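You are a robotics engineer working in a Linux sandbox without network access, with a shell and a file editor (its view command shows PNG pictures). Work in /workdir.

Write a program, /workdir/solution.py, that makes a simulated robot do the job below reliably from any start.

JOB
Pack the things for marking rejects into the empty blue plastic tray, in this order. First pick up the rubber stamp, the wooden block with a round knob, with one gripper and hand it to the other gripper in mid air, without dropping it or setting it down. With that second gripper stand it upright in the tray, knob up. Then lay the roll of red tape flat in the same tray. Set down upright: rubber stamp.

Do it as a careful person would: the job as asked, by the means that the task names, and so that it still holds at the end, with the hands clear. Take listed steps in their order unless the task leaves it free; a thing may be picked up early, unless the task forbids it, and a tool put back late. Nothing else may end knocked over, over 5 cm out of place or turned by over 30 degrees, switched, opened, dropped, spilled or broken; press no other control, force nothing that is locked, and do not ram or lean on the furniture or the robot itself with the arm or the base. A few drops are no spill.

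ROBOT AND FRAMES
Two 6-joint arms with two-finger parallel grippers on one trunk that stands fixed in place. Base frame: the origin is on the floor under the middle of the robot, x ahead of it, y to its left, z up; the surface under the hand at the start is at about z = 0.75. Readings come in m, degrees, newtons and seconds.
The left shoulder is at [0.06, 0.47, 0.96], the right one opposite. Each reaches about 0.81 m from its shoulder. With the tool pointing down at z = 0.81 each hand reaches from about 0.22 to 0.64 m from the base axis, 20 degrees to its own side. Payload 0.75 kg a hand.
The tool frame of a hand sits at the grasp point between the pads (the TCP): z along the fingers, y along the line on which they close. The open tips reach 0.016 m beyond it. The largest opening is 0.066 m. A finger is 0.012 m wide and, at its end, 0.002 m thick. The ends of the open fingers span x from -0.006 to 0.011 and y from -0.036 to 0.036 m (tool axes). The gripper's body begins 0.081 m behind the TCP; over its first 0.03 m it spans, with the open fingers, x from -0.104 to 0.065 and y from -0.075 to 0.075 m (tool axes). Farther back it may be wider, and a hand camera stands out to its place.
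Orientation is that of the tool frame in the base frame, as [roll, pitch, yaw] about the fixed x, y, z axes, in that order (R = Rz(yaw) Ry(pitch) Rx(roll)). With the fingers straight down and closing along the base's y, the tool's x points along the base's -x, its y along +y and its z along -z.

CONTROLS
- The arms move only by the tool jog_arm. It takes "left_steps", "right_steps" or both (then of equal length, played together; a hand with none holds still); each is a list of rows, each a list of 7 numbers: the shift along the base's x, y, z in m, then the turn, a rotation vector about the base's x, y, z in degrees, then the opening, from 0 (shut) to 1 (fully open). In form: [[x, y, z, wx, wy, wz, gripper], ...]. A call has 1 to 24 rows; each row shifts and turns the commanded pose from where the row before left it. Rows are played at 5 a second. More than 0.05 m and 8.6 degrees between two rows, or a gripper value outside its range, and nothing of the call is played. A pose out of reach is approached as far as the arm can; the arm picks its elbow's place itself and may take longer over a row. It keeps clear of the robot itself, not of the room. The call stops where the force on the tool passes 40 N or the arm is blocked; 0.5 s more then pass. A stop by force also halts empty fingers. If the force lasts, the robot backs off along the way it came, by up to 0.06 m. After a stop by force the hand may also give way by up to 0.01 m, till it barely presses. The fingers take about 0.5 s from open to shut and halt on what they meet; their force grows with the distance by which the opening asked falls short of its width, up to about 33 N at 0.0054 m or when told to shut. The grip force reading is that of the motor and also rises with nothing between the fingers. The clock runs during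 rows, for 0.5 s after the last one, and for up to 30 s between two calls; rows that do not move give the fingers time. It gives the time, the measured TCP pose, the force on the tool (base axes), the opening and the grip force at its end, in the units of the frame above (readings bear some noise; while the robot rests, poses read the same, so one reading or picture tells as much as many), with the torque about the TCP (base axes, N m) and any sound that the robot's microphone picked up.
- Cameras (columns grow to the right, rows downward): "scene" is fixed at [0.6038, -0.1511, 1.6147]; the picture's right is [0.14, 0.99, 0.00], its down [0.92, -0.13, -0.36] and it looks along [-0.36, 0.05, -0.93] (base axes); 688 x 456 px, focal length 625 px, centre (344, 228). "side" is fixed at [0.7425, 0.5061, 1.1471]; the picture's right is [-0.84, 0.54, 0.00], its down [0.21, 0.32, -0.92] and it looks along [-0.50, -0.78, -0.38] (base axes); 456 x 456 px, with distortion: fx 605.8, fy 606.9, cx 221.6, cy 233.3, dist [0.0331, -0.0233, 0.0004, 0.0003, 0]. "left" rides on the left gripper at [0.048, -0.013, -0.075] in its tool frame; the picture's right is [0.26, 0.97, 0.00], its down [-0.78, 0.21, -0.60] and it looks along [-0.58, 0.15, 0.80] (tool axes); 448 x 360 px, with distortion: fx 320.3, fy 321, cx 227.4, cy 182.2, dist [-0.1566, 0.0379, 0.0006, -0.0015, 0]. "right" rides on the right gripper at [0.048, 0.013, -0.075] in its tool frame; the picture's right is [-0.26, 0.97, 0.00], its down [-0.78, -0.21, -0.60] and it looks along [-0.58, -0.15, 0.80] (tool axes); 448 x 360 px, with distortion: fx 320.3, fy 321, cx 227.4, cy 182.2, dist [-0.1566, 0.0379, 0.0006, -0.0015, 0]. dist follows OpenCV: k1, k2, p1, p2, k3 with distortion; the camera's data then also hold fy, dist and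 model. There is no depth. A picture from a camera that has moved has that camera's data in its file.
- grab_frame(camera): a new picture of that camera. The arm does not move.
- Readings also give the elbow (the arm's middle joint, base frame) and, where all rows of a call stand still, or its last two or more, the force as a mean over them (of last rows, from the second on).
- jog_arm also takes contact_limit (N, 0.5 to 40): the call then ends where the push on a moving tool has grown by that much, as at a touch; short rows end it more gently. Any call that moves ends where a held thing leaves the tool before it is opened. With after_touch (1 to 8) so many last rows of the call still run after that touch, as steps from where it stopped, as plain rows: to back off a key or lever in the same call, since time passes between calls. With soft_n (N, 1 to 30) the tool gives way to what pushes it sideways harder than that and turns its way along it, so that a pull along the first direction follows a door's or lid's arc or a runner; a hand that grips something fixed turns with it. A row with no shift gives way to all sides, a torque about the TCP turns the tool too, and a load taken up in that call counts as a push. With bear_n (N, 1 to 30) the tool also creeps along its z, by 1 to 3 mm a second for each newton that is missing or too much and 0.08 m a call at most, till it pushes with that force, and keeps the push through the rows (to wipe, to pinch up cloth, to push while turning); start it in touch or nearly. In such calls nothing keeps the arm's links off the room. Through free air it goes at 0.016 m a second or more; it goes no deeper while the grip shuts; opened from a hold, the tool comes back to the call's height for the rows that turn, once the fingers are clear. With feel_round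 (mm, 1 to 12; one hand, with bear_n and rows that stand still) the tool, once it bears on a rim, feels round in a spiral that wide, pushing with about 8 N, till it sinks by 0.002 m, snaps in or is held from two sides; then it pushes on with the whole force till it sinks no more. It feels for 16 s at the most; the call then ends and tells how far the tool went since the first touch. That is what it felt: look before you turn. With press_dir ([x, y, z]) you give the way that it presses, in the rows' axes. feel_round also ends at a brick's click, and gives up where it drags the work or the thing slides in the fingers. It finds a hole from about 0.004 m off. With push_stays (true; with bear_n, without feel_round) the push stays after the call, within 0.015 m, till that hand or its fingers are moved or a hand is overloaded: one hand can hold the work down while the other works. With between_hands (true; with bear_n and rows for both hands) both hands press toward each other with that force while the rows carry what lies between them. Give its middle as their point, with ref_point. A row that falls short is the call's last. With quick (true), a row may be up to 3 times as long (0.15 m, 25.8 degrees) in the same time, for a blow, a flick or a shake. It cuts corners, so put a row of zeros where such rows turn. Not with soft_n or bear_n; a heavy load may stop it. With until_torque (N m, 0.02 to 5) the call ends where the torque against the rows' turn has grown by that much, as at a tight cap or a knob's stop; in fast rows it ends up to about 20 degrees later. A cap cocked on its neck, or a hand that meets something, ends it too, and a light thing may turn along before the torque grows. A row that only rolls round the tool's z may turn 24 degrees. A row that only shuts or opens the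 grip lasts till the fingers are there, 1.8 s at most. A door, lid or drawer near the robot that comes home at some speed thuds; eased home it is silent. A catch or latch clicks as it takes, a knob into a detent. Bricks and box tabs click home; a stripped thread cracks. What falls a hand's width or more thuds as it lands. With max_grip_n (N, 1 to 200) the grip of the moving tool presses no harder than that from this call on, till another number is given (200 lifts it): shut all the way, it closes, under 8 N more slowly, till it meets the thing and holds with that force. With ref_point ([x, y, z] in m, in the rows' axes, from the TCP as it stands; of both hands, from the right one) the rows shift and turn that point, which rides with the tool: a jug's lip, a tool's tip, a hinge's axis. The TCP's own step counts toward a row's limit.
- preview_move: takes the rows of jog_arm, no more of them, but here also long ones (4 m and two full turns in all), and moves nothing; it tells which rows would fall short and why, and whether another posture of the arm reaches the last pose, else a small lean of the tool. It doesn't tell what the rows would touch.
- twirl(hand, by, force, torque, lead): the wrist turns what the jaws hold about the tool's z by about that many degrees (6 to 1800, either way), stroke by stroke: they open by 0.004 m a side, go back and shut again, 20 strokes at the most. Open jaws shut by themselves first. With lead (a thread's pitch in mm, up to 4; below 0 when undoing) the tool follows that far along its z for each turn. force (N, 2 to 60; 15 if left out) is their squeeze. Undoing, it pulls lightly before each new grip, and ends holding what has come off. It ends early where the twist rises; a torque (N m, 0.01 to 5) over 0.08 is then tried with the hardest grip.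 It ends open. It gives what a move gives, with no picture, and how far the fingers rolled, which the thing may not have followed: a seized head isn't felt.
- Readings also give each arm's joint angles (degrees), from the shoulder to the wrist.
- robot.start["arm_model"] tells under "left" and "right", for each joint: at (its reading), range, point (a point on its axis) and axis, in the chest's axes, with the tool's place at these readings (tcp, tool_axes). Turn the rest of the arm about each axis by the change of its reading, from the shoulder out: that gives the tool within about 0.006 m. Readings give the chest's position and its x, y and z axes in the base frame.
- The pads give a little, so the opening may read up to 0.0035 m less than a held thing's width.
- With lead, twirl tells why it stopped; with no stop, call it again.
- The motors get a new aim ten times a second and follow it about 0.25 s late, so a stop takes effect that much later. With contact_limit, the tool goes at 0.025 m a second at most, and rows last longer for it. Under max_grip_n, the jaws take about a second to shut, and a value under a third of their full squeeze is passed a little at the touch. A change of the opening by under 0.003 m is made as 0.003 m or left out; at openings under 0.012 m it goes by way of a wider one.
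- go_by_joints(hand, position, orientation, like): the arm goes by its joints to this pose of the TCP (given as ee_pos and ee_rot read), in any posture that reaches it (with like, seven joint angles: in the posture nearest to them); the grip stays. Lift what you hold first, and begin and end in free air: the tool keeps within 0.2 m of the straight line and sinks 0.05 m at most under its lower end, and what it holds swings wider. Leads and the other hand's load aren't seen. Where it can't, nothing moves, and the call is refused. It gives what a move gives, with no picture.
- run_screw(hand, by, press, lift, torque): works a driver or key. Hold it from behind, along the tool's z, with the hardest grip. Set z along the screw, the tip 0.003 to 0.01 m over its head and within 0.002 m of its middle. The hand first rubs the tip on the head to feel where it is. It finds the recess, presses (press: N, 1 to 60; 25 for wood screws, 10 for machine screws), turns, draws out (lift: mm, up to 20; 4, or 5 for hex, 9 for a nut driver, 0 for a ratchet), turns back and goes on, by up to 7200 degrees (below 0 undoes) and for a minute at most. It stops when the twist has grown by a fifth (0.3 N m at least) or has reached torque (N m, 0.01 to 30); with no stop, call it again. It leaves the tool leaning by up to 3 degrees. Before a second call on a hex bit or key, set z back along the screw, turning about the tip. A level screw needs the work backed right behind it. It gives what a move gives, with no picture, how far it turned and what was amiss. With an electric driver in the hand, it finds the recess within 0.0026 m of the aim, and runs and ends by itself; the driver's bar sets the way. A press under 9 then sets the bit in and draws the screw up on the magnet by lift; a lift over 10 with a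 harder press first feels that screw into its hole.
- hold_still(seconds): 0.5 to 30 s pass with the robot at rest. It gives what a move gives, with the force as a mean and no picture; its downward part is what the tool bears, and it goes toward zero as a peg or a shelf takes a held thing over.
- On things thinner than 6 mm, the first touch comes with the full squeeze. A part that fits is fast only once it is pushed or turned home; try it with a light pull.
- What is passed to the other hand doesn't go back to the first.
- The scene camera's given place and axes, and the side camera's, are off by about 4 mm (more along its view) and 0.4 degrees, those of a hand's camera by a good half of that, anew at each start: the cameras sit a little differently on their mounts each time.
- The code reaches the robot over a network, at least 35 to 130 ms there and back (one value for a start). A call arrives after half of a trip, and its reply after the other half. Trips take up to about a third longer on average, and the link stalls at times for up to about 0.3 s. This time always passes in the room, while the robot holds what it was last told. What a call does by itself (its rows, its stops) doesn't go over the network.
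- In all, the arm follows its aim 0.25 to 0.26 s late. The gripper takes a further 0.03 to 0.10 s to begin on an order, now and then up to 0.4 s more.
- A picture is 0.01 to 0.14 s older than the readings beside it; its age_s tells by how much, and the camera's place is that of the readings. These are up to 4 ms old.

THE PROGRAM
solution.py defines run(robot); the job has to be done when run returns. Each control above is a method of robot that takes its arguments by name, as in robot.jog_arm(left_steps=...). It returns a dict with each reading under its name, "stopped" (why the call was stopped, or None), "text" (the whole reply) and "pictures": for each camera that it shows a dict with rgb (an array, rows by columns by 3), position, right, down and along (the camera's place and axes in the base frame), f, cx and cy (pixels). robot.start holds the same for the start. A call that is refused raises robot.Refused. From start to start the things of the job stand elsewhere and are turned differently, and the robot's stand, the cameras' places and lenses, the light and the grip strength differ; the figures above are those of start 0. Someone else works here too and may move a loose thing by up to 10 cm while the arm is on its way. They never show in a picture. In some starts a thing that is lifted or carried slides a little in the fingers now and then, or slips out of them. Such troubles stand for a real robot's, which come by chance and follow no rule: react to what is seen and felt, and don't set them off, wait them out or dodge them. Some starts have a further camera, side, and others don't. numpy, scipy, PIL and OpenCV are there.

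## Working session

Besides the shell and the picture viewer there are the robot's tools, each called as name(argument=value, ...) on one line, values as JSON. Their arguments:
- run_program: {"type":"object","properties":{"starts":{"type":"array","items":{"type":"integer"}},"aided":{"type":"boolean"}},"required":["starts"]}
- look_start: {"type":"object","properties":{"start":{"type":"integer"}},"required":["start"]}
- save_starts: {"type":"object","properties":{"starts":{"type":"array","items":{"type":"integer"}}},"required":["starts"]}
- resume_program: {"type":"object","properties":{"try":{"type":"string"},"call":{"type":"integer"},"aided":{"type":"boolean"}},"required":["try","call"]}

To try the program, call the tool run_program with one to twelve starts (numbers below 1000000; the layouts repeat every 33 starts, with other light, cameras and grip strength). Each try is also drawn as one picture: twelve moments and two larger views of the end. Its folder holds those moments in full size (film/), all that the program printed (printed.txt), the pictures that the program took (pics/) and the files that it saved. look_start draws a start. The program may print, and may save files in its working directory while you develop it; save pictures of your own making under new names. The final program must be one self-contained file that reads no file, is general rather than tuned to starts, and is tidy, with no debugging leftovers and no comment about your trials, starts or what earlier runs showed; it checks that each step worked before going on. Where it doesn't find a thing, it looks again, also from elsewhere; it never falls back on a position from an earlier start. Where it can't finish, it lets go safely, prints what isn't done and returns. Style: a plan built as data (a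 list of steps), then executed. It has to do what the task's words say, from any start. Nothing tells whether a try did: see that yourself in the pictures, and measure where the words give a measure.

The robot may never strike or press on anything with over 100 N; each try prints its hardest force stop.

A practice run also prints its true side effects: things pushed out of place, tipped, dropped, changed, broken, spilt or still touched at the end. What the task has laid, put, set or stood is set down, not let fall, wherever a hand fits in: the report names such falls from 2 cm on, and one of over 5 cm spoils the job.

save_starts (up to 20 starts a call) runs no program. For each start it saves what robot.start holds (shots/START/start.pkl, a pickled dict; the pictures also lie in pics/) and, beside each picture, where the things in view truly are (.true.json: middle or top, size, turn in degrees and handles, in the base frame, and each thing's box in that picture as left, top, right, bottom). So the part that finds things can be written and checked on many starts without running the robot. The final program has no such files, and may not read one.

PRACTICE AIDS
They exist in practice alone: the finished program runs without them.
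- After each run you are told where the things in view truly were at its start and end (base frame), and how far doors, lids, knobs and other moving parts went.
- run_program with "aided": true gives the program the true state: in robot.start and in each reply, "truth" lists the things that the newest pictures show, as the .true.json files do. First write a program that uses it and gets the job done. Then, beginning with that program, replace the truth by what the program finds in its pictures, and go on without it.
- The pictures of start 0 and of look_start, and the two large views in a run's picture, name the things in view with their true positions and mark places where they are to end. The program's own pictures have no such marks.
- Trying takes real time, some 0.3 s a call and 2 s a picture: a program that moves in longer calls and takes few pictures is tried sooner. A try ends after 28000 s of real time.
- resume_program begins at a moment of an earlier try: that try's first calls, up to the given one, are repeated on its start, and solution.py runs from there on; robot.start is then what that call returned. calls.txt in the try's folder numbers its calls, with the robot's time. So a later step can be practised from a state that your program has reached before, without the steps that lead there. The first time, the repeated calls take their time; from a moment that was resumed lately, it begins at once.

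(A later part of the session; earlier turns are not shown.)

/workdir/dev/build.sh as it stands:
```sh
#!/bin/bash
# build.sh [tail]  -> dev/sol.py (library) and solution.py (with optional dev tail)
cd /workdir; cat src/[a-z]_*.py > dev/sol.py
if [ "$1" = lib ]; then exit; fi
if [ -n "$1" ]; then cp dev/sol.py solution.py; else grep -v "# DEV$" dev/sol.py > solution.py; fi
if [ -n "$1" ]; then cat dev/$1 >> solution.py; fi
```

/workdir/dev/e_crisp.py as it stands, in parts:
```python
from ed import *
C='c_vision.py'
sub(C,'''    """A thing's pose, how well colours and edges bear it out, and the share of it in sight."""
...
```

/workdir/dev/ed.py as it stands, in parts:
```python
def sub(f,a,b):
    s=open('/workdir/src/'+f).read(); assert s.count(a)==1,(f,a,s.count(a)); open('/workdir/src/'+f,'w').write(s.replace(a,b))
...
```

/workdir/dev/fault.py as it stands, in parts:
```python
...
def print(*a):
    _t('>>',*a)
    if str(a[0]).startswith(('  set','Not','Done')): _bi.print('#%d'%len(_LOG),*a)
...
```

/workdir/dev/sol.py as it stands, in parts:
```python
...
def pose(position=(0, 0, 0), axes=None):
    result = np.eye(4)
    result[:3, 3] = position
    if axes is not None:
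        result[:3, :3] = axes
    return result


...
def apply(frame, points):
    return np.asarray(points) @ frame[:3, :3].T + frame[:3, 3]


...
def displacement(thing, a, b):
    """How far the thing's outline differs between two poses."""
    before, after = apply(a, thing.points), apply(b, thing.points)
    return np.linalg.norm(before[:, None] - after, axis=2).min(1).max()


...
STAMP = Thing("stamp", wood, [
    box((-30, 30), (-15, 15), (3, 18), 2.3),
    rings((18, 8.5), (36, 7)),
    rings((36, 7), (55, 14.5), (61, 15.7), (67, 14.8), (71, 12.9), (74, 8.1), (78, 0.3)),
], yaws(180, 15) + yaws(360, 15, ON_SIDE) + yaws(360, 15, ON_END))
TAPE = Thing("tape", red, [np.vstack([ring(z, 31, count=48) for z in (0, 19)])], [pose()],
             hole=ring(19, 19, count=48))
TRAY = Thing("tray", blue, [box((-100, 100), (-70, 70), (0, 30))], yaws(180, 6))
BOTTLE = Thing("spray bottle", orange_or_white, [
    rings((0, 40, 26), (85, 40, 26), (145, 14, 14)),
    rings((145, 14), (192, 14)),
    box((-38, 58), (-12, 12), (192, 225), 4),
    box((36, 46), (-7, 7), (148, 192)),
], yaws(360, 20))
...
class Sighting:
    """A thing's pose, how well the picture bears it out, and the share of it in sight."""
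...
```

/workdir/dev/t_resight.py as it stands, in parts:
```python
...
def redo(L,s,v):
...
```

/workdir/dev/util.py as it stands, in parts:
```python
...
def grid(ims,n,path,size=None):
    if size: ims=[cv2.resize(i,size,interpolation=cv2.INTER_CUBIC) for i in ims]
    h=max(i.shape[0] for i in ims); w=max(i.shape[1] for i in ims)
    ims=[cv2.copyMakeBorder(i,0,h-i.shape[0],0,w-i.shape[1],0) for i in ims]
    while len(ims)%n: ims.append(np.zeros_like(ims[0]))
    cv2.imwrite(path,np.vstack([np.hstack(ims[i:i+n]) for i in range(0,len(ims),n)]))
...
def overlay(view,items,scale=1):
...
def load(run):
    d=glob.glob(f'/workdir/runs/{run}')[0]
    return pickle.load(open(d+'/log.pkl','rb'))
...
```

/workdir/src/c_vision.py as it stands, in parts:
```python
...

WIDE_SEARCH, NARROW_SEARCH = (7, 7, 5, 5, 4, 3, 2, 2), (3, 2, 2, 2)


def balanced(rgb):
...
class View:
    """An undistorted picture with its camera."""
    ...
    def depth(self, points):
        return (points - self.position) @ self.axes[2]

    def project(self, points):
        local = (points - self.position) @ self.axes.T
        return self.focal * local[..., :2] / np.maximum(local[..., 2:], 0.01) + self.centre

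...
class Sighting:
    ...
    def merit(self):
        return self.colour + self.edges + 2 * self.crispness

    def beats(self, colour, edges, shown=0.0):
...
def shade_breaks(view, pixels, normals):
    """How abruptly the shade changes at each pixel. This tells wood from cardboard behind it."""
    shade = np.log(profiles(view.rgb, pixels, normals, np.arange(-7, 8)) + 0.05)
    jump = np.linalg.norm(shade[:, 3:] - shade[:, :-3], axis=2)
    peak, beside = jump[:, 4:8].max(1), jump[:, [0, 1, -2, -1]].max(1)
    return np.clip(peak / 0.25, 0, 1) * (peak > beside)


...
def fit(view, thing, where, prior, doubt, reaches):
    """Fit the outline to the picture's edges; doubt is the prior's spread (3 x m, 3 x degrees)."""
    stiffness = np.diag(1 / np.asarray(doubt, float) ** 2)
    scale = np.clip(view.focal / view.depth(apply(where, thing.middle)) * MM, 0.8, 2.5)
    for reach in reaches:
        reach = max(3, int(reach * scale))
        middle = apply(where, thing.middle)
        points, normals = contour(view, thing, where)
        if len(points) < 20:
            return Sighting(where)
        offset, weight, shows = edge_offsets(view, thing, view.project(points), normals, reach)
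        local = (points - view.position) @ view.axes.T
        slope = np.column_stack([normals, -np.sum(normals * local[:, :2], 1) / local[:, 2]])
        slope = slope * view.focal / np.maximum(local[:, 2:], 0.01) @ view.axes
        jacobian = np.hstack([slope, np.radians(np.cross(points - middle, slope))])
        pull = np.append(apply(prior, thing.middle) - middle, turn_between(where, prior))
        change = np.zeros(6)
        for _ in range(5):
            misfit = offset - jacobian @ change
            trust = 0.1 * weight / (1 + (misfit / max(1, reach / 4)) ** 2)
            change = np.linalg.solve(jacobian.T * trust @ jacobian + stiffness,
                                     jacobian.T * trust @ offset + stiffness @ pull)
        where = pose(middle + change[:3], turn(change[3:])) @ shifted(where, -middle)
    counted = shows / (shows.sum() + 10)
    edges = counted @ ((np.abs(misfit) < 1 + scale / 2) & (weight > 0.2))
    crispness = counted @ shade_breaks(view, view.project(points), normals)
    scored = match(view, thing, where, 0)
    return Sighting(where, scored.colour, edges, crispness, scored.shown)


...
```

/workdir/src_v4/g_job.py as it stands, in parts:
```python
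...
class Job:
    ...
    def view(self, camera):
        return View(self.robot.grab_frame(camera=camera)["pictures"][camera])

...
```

```bash
cd /workdir/dev; cat scene_new.txt; wc -l resight_new.txt; cut -c1-190 resight_new.txt | head -90
```

```text
11 bottle miss e14 c0.30 e0.60 s0.27 up1.0; 53 bottle miss e16 c0.46 e0.44 s0.14 up1.0; 71 bottle miss e5 c0.63 e0.34 s0.59 up1.0; 75 bottle miss e206 c0.22 e0.37 s0.97 up1.0; 76 bottle miss e302 c0.00 e0.00 s0.00 up1.0; 113 bottle miss e13 c0.00 e0.62 s0.00 up1.0; 853 bottle miss e22 c0.00 e0.68 s0.00 up1.0; 1001 bottle miss e280 c0.00 e0.00 s0.00 up1.0; 9063 bottle miss e7 c0.00 e0.36 s0.00 up1.0; 90919 bottle miss e512 c0.00 e0.00 s0.00 up1.0; 111882 bottle miss e168 c0.28 e0.65 s0.19 up1.0; 123456 bottle miss e10 c0.31 e0.59 s0.36 up1.0; 
stamp 180 err [ 5.59  9.56 15.15] yaw [0.46 3.04] c [0.83 0.93 0.97] e [0.76 0.87 0.9 ] t 4.5
tape 180 err [ 5.97  9.56 15.71] yaw [0. 0.] c [0.86 0.89 0.92] e [0.8  0.88 0.93] t 0.0
tray 180 err [ 6.16 10.44 30.67] yaw [0.25 1.79] c [0.72 0.83 0.94] e [0.55 0.73 0.93] t 2.6
spray bottle 162 err [11.01 16.12 23.66] yaw [ 2.22 50.2 ] c [0.37 0.44 0.58] e [0.37 0.44 0.62] t 0.5

real	11m29.688s
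user	22m22.396s
sys	0m1.629s
71 resight_new.txt
018_start359 4 scene stamp search d7 old 0.63 0.64 new 0.62 0.66 s0.26 from guess 7 tw 8
018_start359 20 scene tray search d74 old 0.61 0.69 new 0.53 0.60 s0.45 from guess 74 tw 1
018_start359 39 scene tray search d64 old 0.68 0.59 new 0.65 0.52 s0.48 from guess 64 tw 2
018_start359 40 scene stamp search d55 old 0.55 0.47 new 0.52 0.39 s0.91 from guess 139 tw 28
018_start777777 25 scene stamp search d225 old 0.70 0.54 new 0.59 0.87 s1.00 from guess 236 tw 147
018_start777777 29 scene stamp search d225 old 0.69 0.54 new 0.59 0.87 s1.00 from guess 236 tw 147
018_start777777 33 scene stamp search d225 old 0.70 0.53 new 0.59 0.86 s1.00 from guess 236 tw 148
018_start777777 37 scene stamp search d225 old 0.69 0.54 new 0.59 0.87 s0.99 from guess 236 tw 147
018_start777777 41 scene stamp search d225 old 0.70 0.53 new 0.59 0.87 s1.00 from guess 236 tw 147
018_start777777 45 scene stamp search d225 old 0.70 0.54 new 0.58 0.87 s1.00 from guess 236 tw 147
018_start777777 49 scene stamp search d225 old 0.70 0.55 new 0.59 0.86 s1.00 from guess 236 tw 147
018_start87 12 hand stamp first d6 old 0.91 0.80 new 0.89 0.88 s0.94 from guess 12 tw 5
019_start1 11 scene stamp search d31 old 0.65 0.51 new 0.56 0.78 s0.94 from guess 35 tw 176
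019_start1 14 scene stamp search d30 old 0.67 0.49 new 0.59 0.81 s0.96 from guess 30 tw 2
019_start1 20 scene stamp search d31 old 0.64 0.47 new 0.56 0.78 s0.94 from guess 30 tw 2
019_start1 23 scene stamp search d30 old 0.67 0.48 new 0.59 0.81 s0.95 from guess 30 tw 2
019_start1 41 scene tray search d3 old 0.69 0.88 new 0.68 0.86 s0.67 from guess 4 tw 0
019_start1 62 scene tray search d3 old 0.77 0.94 new 0.79 0.92 s0.99 from guess 3 tw 0
019_start11 2 scene tray search d4 old 0.90 0.67 new 0.84 0.86 s1.00 from guess 92 tw 44
019_start11 12 scene tray search d6 old 0.91 0.61 new 0.84 0.86 s1.00 from guess 4 tw 0
019_start11 36 scene tray search d6 old 0.84 0.61 new 0.76 0.86 s0.99 from guess 6 tw 0
019_start11 44 scene tray search d4 old 0.83 0.70 new 0.76 0.86 s0.99 from guess 6 tw 0
019_start11 53 scene tray search d8 old 0.82 0.70 new 0.74 0.87 s0.97 from guess 4 tw 0
019_start11 64 scene tray search d3 old 0.72 0.63 new 0.74 0.65 s0.99 from guess 3 tw 1
019_start2 15 scene stamp search d30 old 0.76 0.76 new 0.73 0.80 s0.48 from guess 26 tw 91
019_start2 16 hand stamp first d24 old 0.74 0.54 new 0.73 0.60 s0.92 from guess 29 tw 40
019_start3 20 scene stamp search d4 old 0.88 0.79 new 0.87 0.80 s0.96 from guess 27 tw 131
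019_start3 27 hand stamp held d4 old 0.65 0.68 new 0.64 0.59 s0.58 from guess 3 tw 1
019_start3 64 scene tape search d5 old 0.80 0.93 new 0.80 0.83 s1.00 from guess 7 tw 9
019_start6 10 hand stamp held d3 old 0.66 0.66 new 0.68 0.70 s0.63 from guess 2 tw 2
019_start6 22 scene tray search d3 old 0.64 0.81 new 0.63 0.81 s0.65 from guess 3 tw 0
019_start7 51 hand tape search d7 old 0.24 0.13 new 0.23 0.13 s0.98 from guess 7 tw 2
019_start7 60 hand tape search d40 old 0.24 0.14 new 0.22 0.15 s0.98 from guess 40 tw 1
019_start7 78 hand tape search d39 old 0.23 0.14 new 0.22 0.14 s0.98 from guess 39 tw 1
019_start7 87 hand tape search d5 old 0.23 0.14 new 0.23 0.13 s0.98 from guess 5 tw 2
020_start1314 38 scene tray search d5 old 0.65 0.61 new 0.53 0.70 s0.60 from guess 6 tw 0
020_start201026 42 scene tray search d45 old 0.57 0.49 new 0.63 0.46 s0.51 from guess 44 tw 0
020_start293 4 scene stamp search d50 old 0.51 0.59 new 0.46 0.52 s0.12 from guess 51 tw 120
020_start293 22 scene tray search d3 old 0.57 0.78 new 0.56 0.70 s0.51 from guess 3 tw 0
020_start33 1 scene tray search d5 old 0.96 0.69 new 0.92 0.61 s1.00 from guess 98 tw 134
020_start33 22 scene tray search d7 old 0.71 0.75 new 0.59 0.75 s0.53 from guess 6 tw 0
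020_start33 40 scene stamp search d154 old 0.57 0.52 new 0.57 0.38 s0.93 from guess 184 tw 141
020_start33 44 scene tray search d5 old 0.77 0.68 new 0.74 0.62 s0.98 from guess 5 tw 1
020_start777777 45 scene tape search d5 old 0.63 0.89 new 0.64 0.92 s1.00 from guess 12 tw 56
020_start78 40 scene stamp search d104 old 0.57 0.41 new 0.51 0.43 s0.97 from guess 223 tw 15
020_start9063 42 scene tray search d305 old 0.70 0.95 new 0.25 0.74 s0.72 from guess 305 tw 69
020_start9063 43 scene stamp search d23 old 0.71 0.74 new 0.71 0.73 s0.35 from guess 164 tw 107
020_start9063 45 scene tray search d305 old 0.68 0.95 new 0.25 0.75 s0.72 from guess 305 tw 69
020_start90919 41 scene tray search d372 old 0.79 0.93 new 0.00 0.77 s0.00 from guess 372 tw 90
020_start90919 44 scene tray search d372 old 0.70 0.90 new 0.00 0.76 s0.00 from guess 372 tw 90
('hand', 'spray bottle', 'search') 3 c [0.55 0.56 0.57] e [0.5  0.5  0.53] old c [0.55 0.56 0.57] e [0.5  0.5  0.51] disp [30.09 40.82 42.02]
('hand', 'stamp', 'first') 98 c [0.69 0.72 0.83] e [0.6  0.75 0.89] old c [0.69 0.72 0.83] e [0.54 0.75 0.89] disp [10.24 29.34 70.02]
('hand', 'stamp', 'held') 196 c [0.45 0.49 0.64] e [0.42 0.52 0.69] old c [0.45 0.49 0.65] e [0.42 0.52 0.68] disp [ 1.53  3.51 15.48]
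('hand', 'stamp', 'later') 183 c [0.58 0.63 0.8 ] e [0.51 0.75 0.9 ] old c [0.58 0.63 0.8 ] e [0.51 0.75 0.9 ] disp [1.57 4.51 8.84]
('hand', 'stamp', 'search') 3 c [0.64 0.65 0.77] e [0.75 0.75 0.83] old c [0.64 0.65 0.77] e [0.75 0.75 0.83] disp [27.31 61.54 65.34]
('hand', 'tape', 'first') 64 c [0.   0.87 0.94] e [0.   0.66 0.77] old c [0.   0.87 0.94] e [0.   0.66 0.77] disp [ 7.82 57.55 96.24]
('hand', 'tape', 'held') 124 c [0.54 0.66 0.85] e [0.46 0.56 0.7 ] old c [0.54 0.66 0.85] e [0.45 0.55 0.7 ] disp [3.37 6.15 7.77]
('hand', 'tape', 'later') 78 c [0.75 0.86 0.92] e [0.6  0.66 0.78] old c [0.75 0.86 0.92] e [0.6  0.66 0.78] disp [1.17 4.05 5.97]
('hand', 'tape', 'search') 26 c [0. 0. 0.] e [0. 0. 0.] old c [0. 0. 0.] e [0. 0. 0.] disp [ 0.   31.07 39.71]
('hand', 'tray', 'search') 2 c [0.76 0.77 0.83] e [0.46 0.49 0.67] old c [0.76 0.77 0.84] e [0.47 0.49 0.68] disp [81.62 81.64 81.65]
('scene', 'spray bottle', 'search') 120 c [0.   0.   0.55] e [0.   0.35 0.62] old c [0.   0.   0.55] e [0.   0.37 0.62] disp [ 19.54  42.64 170.53]
('scene', 'stamp', 'drift') 36 c [0.53 0.6  0.89] e [0.33 0.48 0.79] old c [0.53 0.6  0.89] e [0.33 0.48 0.8 ] disp [ 6.75 19.74 21.99]
('scene', 'stamp', 'search') 220 c [0.   0.58 0.9 ] e [0.   0.69 0.9 ] old c [0.   0.61 0.9 ] e [0.   0.53 0.9 ] disp [  0.68 165.25 292.56]
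('scene', 'tape', 'drift') 41 c [0.   0.   0.66] e [0.   0.   0.74] old c [0.   0.   0.66] e [0.   0.   0.74] disp [ 7.8  15.56 23.78]
('scene', 'tape', 'search') 158 c [0.   0.25 0.88] e [0.   0.33 0.91] old c [0.   0.25 0.89] e [0.   0.33 0.91] disp [ 0.67 11.33 92.69]
('scene', 'tray', 'search') 310 c [0.   0.6  0.77] e [0.   0.66 0.87] old c [0.   0.61 0.78] e [0.   0.66 0.87] disp [  0.71 102.95 371.99]
('side', 'spray bottle', 'search') 19 c [0.47 0.47 0.75] e [0.5  0.5  0.66] old c [0.47 0.47 0.75] e [0.5  0.5  0.66] disp [36.92 56.19 56.38]

real	17m44.114s
user	33m51.252s
sys	0m3.401s
```

```bash
cd /workdir/dev; cat > ev5.py <<'EOF'
import pickle,numpy as np
from sol import *
TH={t.name:t for t in (STAMP,TAPE)}
D=pickle.load(open('held.pkl','rb')); R=pickle.load(open('cands.pkl','rb'))
ERR={}
def judge(name,m,pref):
    out=[]
    for key in (('left','stamp'),('right','stamp'),('right','tape')):
        cnt=np.zeros((4,2),int)
        for e,r in zip(D,R):
            if (e['side'],e['thing'])!=key: continue
            for k,prior,u,near,other in r:
                best=lambda fs:max(fs+[Sighting(pose())],key=m)
                f=pref(u,pref(best(near),best(other)))
                err=displacement(TH[key[1]],f.pose,e['pose'])*1e3; cnt[k]+=[err>5,err>10]
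        out.append(' '.join('%d/%d'%tuple(x) for x in cnt))
    print('%-20s'%name,' | '.join(out))
old=lambda f:f.colour+2*f.edges
new=lambda f:f.colour+2*f.edges+2*f.crispness
judge('old',old,lambda a,b:b if old(b)>old(a)+.15 else a)
judge('and',old,lambda a,b:b if old(b)>old(a)+.15 and b.crispness>a.crispness else a)
judge('pref new',old,lambda a,b:b if new(b)>new(a)+.15 else a)
judge('all new',new,lambda a,b:b if new(b)>new(a)+.15 else a)
mn=[]
for e,r in zip(D,R):
    k,prior,u,near,other=r[0]
    bad=[c for c in near+other if displacement(TH[e['thing']],c.pose,e['pose'])>.01 and old(c)>old(u)-.1]
    mn+=[(round(c.crispness-u.crispness,2),round(old(c)-old(u),2)) for c in bad]
print([tuple(map(float,x)) for x in sorted(mn)[::-1][:8]])
EOF
python ev5.py
```

```text
old                  3/3 25/20 14/7 12/8 | 0/0 3/1 1/0 2/0 | 0/0 0/0 0/0 0/0
and                  0/0 29/23 15/6 11/6 | 0/0 4/2 1/0 2/0 | 0/0 0/0 0/0 0/0
pref new             0/0 23/20 14/7 12/7 | 0/0 2/1 1/1 1/0 | 0/0 0/0 0/0 0/0
all new              0/0 14/10 13/7 10/5 | 0/0 1/0 1/1 1/0 | 0/0 0/0 0/0 0/0
[(-0.05, -0.0), (-0.16, -0.09), (-0.19, 0.15), (-0.22, 0.09), (-0.24, 0.18), (-0.25, 0.05), (-0.26, 0.13), (-0.27, -0.02)]
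```

```bash
cd /workdir/dev; cat > e_crisp2.py <<'EOF'
from ed import *
C='c_vision.py'
sub(C,"        return self.colour + self.edges + 2 * self.crispness\n","        return self.colour + 2 * (self.edges + self.crispness)\n")
sub(C,'''    crispness = counted @ shade_breaks(view, view.project(points), normals)
''','''    close_up = view.depth(apply(prior, thing.middle)) < CLOSE_UP
    crispness = counted @ shade_breaks(view, view.project(points), normals) if close_up else 0.0
''')
sub(C,'''WIDE_SEARCH, NARROW_SEARCH = (7, 7, 5, 5, 4, 3, 2, 2), (3, 2, 2, 2)
''','''WIDE_SEARCH, NARROW_SEARCH = (7, 7, 5, 5, 4, 3, 2, 2), (3, 2, 2, 2)
CLOSE_UP = 0.25
''')
sub(C,'''"""How abruptly the shade changes at each pixel. This tells wood from cardboard behind it."""''','''"""How abruptly the shade changes at each pixel. Close up, this tells wood from cardboard."""''')
EOF
python e_crisp2.py; ./build.sh lib; python t_clean.py; (time python t_resight.py -s '018*' '019*' '020*') 2>&1 | cut -c1-190; python - <<'EOF'
from util import *
import sol
from sol import *
TH={t.name:t for t in (STAMP,TAPE,TRAY,BOTTLE)}; d={}
for r in sorted(glob.glob('/workdir/runs/019*')+glob.glob('/workdir/runs/020*')):
    L,S,st=load(r.split('/')[-1])
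    for s in S:
        cam,p=list(L[s['call']][2]['pictures'].items())[0]
        if cam in('left','right') and s['q'][0]>0: d.setdefault(s['kind'],[]).append((apply(s['pose'],TH[s['thing']].middle)-p['position'])@p['along'])
for k,v in d.items(): print(k,np.round([min(v),max(v)],3))
EOF
```

```text
0.5877498388290405 0.6613756613756614 [-9.2 -0.4 32.3]
079 unmoved 0.62 0.47 d1.8 chosen 0.62 0.47 [-8.9  1.2 32.2] [-0.8  0.9  0.3] d1.8
083 unmoved 0.55 0.42 d0.3 chosen 0.55 0.42 [-8.8  1.4 32.2] [-0.3  0.1 -0. ] d0.3
099 unmoved 0.58 0.52 d1.8 chosen 0.58 0.52 [-9.4  1.7 33.4] [ 0.4 -1.1  0.3] d1.8
104 unmoved 0.52 0.42 d1.3 chosen 0.52 0.42 [-9.2  1.4 32.6] [-0.2  0.9 -0.3] d1.3
117 unmoved 0.59 0.52 d1.4 chosen 0.59 0.52 [-9.5  1.7 33.6] [ 0.3 -0.8  0.3] d1.4
122 unmoved 0.55 0.44 d1.8 chosen 0.55 0.44 [-9.   1.4 32.2] [-0.3  0.9 -0.3] d1.8
127 unmoved 0.56 0.46 d0.1 chosen 0.56 0.46 [-8.9  1.4 32.2] [-0.   0.1  0. ] d0.1
018_start87 12 hand stamp first d6 old 0.91 0.80 new 0.89 0.88 s0.94 from guess 12 tw 5
019_start11 6 hand stamp first d11 old 0.71 0.72 new 0.71 0.77 s0.27 from guess 37 tw 20
019_start2 16 hand stamp first d24 old 0.74 0.54 new 0.73 0.60 s0.92 from guess 29 tw 40
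019_start3 27 hand stamp held d4 old 0.65 0.68 new 0.64 0.59 s0.58 from guess 3 tw 1
019_start6 10 hand stamp held d3 old 0.66 0.66 new 0.68 0.70 s0.63 from guess 2 tw 2
('hand', 'stamp', 'first') 98 c [0.69 0.72 0.83] e [0.6  0.76 0.89] old c [0.69 0.72 0.83] e [0.54 0.75 0.89] disp [10.24 29.34 70.02]
('hand', 'stamp', 'held') 196 c [0.45 0.49 0.64] e [0.42 0.52 0.69] old c [0.45 0.49 0.65] e [0.42 0.52 0.68] disp [ 1.53  3.51 16.23]
('hand', 'stamp', 'later') 183 c [0.58 0.63 0.8 ] e [0.51 0.75 0.9 ] old c [0.58 0.63 0.8 ] e [0.51 0.75 0.9 ] disp [1.57 4.51 8.84]
('hand', 'tape', 'first') 64 c [0.   0.87 0.94] e [0.   0.66 0.77] old c [0.   0.87 0.94] e [0.   0.66 0.77] disp [ 7.82 57.55 96.24]
('hand', 'tape', 'held') 124 c [0.54 0.66 0.85] e [0.46 0.57 0.7 ] old c [0.54 0.66 0.85] e [0.45 0.55 0.7 ] disp [3.37 6.15 7.77]
('hand', 'tape', 'later') 78 c [0.75 0.86 0.92] e [0.6  0.66 0.78] old c [0.75 0.86 0.92] e [0.6  0.66 0.78] disp [1.17 4.05 5.97]
('scene', 'stamp', 'drift') 36 c [0.53 0.6  0.89] e [0.33 0.48 0.8 ] old c [0.53 0.6  0.89] e [0.33 0.48 0.8 ] disp [ 6.75 19.74 21.99]
('scene', 'tape', 'drift') 41 c [0.   0.   0.66] e [0.   0.   0.74] old c [0.   0.   0.66] e [0.   0.   0.74] disp [ 7.8  15.56 23.78]

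real	1m24.069s
user	2m39.830s
sys	0m1.376s
sight [0.089 0.206]
search [0.34  0.424]
```

```bash
cd /workdir/dev; cat > t_cmp.py <<'EOF'
from t_resight import *
out=[]
for run,i in eval(sys.argv[1]):
    L,S,st=load(run); s=S[i]; cam,p=list(L[s['call']][2]['pictures'].items())[0]; v=View(p); th=TH[s['thing']]
    k,e,f=redo(L,s,v)
    im=overlay(v,[(th,s['pose'],(0,0,255)),(th,f.pose,(0,255,0))],2); c=(v.project(apply(s['pose'],th.middle))*2).astype(int); c=np.clip(c,220,np.array(im.shape[1::-1])-220)
    out.append(np.ascontiguousarray(im[c[1]-220:c[1]+220,c[0]-220:c[0]+220]))
grid(out,3,'a.png')
EOF
python t_cmp.py "[('018_start87',12),('019_start11',6),('019_start2',16)]"
```

```text
(no output)
```

View /workdir/dev/a.png

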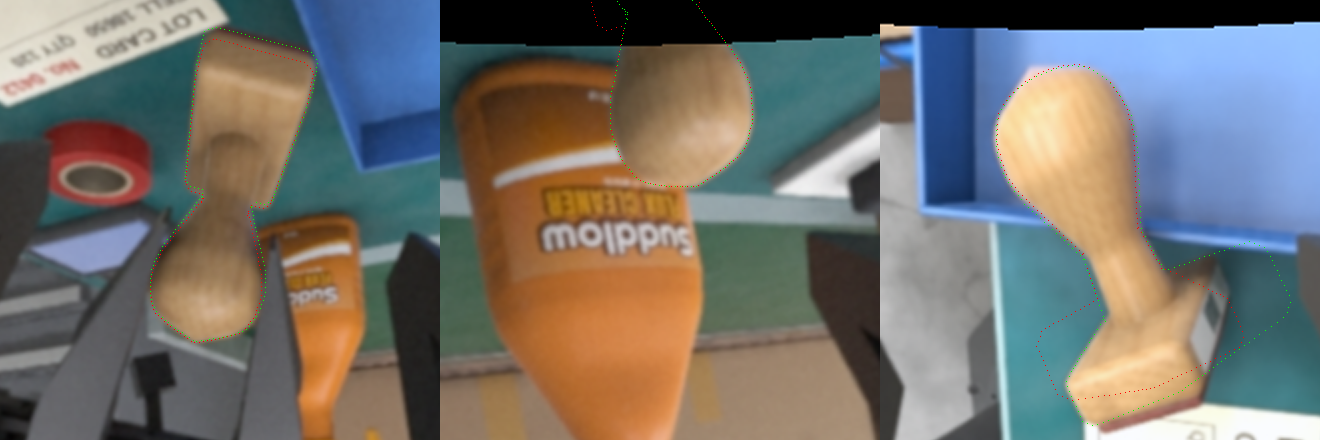

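```bash
cd /workdir/dev; ./build.sh; cd ..; grep -n "DEV\|open(\|pickle\|truth" solution.py; awk 'length>100' solution.py; wc -l solution.py; python -B -c "import solution; print('ok')"; md5sum solution.py; cp solution.py dev/clean_028.py; diff dev/clean_021.py solution.py; python - <<'EOF'
import random,os
random.seed(77)
used=set(int(x) for x in os.listdir('/workdir/shots') if x.isdigit())|{int(x.split('start')[1]) for x in os.listdir('/workdir/runs')}
lay=list(range(33)); random.shuffle(lay)
out=[]
for l in lay+lay[:2]:
    while True:
        n=33*random.randrange(40,30000)+l
        if n not in used: break
    out.append(n)
print([790156]+out[:11]);print(out[11:23]);print(out[23:])
EOF
```

```text
1370 solution.py
ok
20486f2a231075f0bfb9d6657acf2bfc  solution.py
208a209
> CLOSE_UP = 0.25
284c285
<     """A thing's pose, how well colours and edges bear it out, and the share of it in sight."""
---
>     """A thing's pose, how well the picture bears it out, and the share of it in sight."""
287a289
>     crispness: float = 0.0
292c294
<         return self.colour + 2 * self.edges
---
>         return self.colour + 2 * (self.edges + self.crispness)
373a376,389
> def profiles(image, pixels, normals, steps):
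>     """The image's values at these steps along each normal."""
>     grid = np.float32(pixels[:, None] + steps[None, :, None] * normals[:, None])
>     return cv2.remap(image, grid[..., 0], grid[..., 1], cv2.INTER_LINEAR)
> 
> 
> def shade_breaks(view, pixels, normals):
>     """How abruptly the shade changes at each pixel. Close up, this tells wood from cardboard."""
>     shade = np.log(profiles(view.rgb, pixels, normals, np.arange(-7, 8)) + 0.05)
>     jump = np.linalg.norm(shade[:, 3:] - shade[:, :-3], axis=2)
>     peak, beside = jump[:, 4:8].max(1), jump[:, [0, 1, -2, -1]].max(1)
>     return np.clip(peak / 0.25, 0, 1) * (peak > beside)
> 
> 
377d392
<     grid = np.float32(pixels[:, None] + steps[None, :, None] * normals[:, None])
379c394
<         cv2.remap(image, grid[..., 0], grid[..., 1], cv2.INTER_LINEAR)
---
>         profiles(image, pixels, normals, steps)
401d415
<     edges = 0.0
422,423c436,439
<         agreeing = (np.abs(misfit) < 1 + scale / 2) & (weight > 0.2) & shows
<         edges = agreeing.sum() / (shows.sum() + 10)
---
>     counted = shows / (shows.sum() + 10)
>     edges = counted @ ((np.abs(misfit) < 1 + scale / 2) & (weight > 0.2))
>     close_up = view.depth(apply(prior, thing.middle)) < CLOSE_UP
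>     crispness = counted @ shade_breaks(view, view.project(points), normals) if close_up else 0.0
425c441
<     return Sighting(where, scored.colour, float(edges), scored.shown)
---
>     return Sighting(where, scored.colour, edges, crispness, scored.shown)
[790156, 222979, 245257, 208604, 79060, 88850, 915477, 217711, 755243, 606981, 975772, 474558]
[645078, 762863, 583890, 83833, 109285, 909092, 867900, 766259, 801197, 230608, 804932, 356947]
[920189, 96210, 103959, 625122, 500075, 895980, 87094, 846456, 849308, 583060, 116488, 295351]
```

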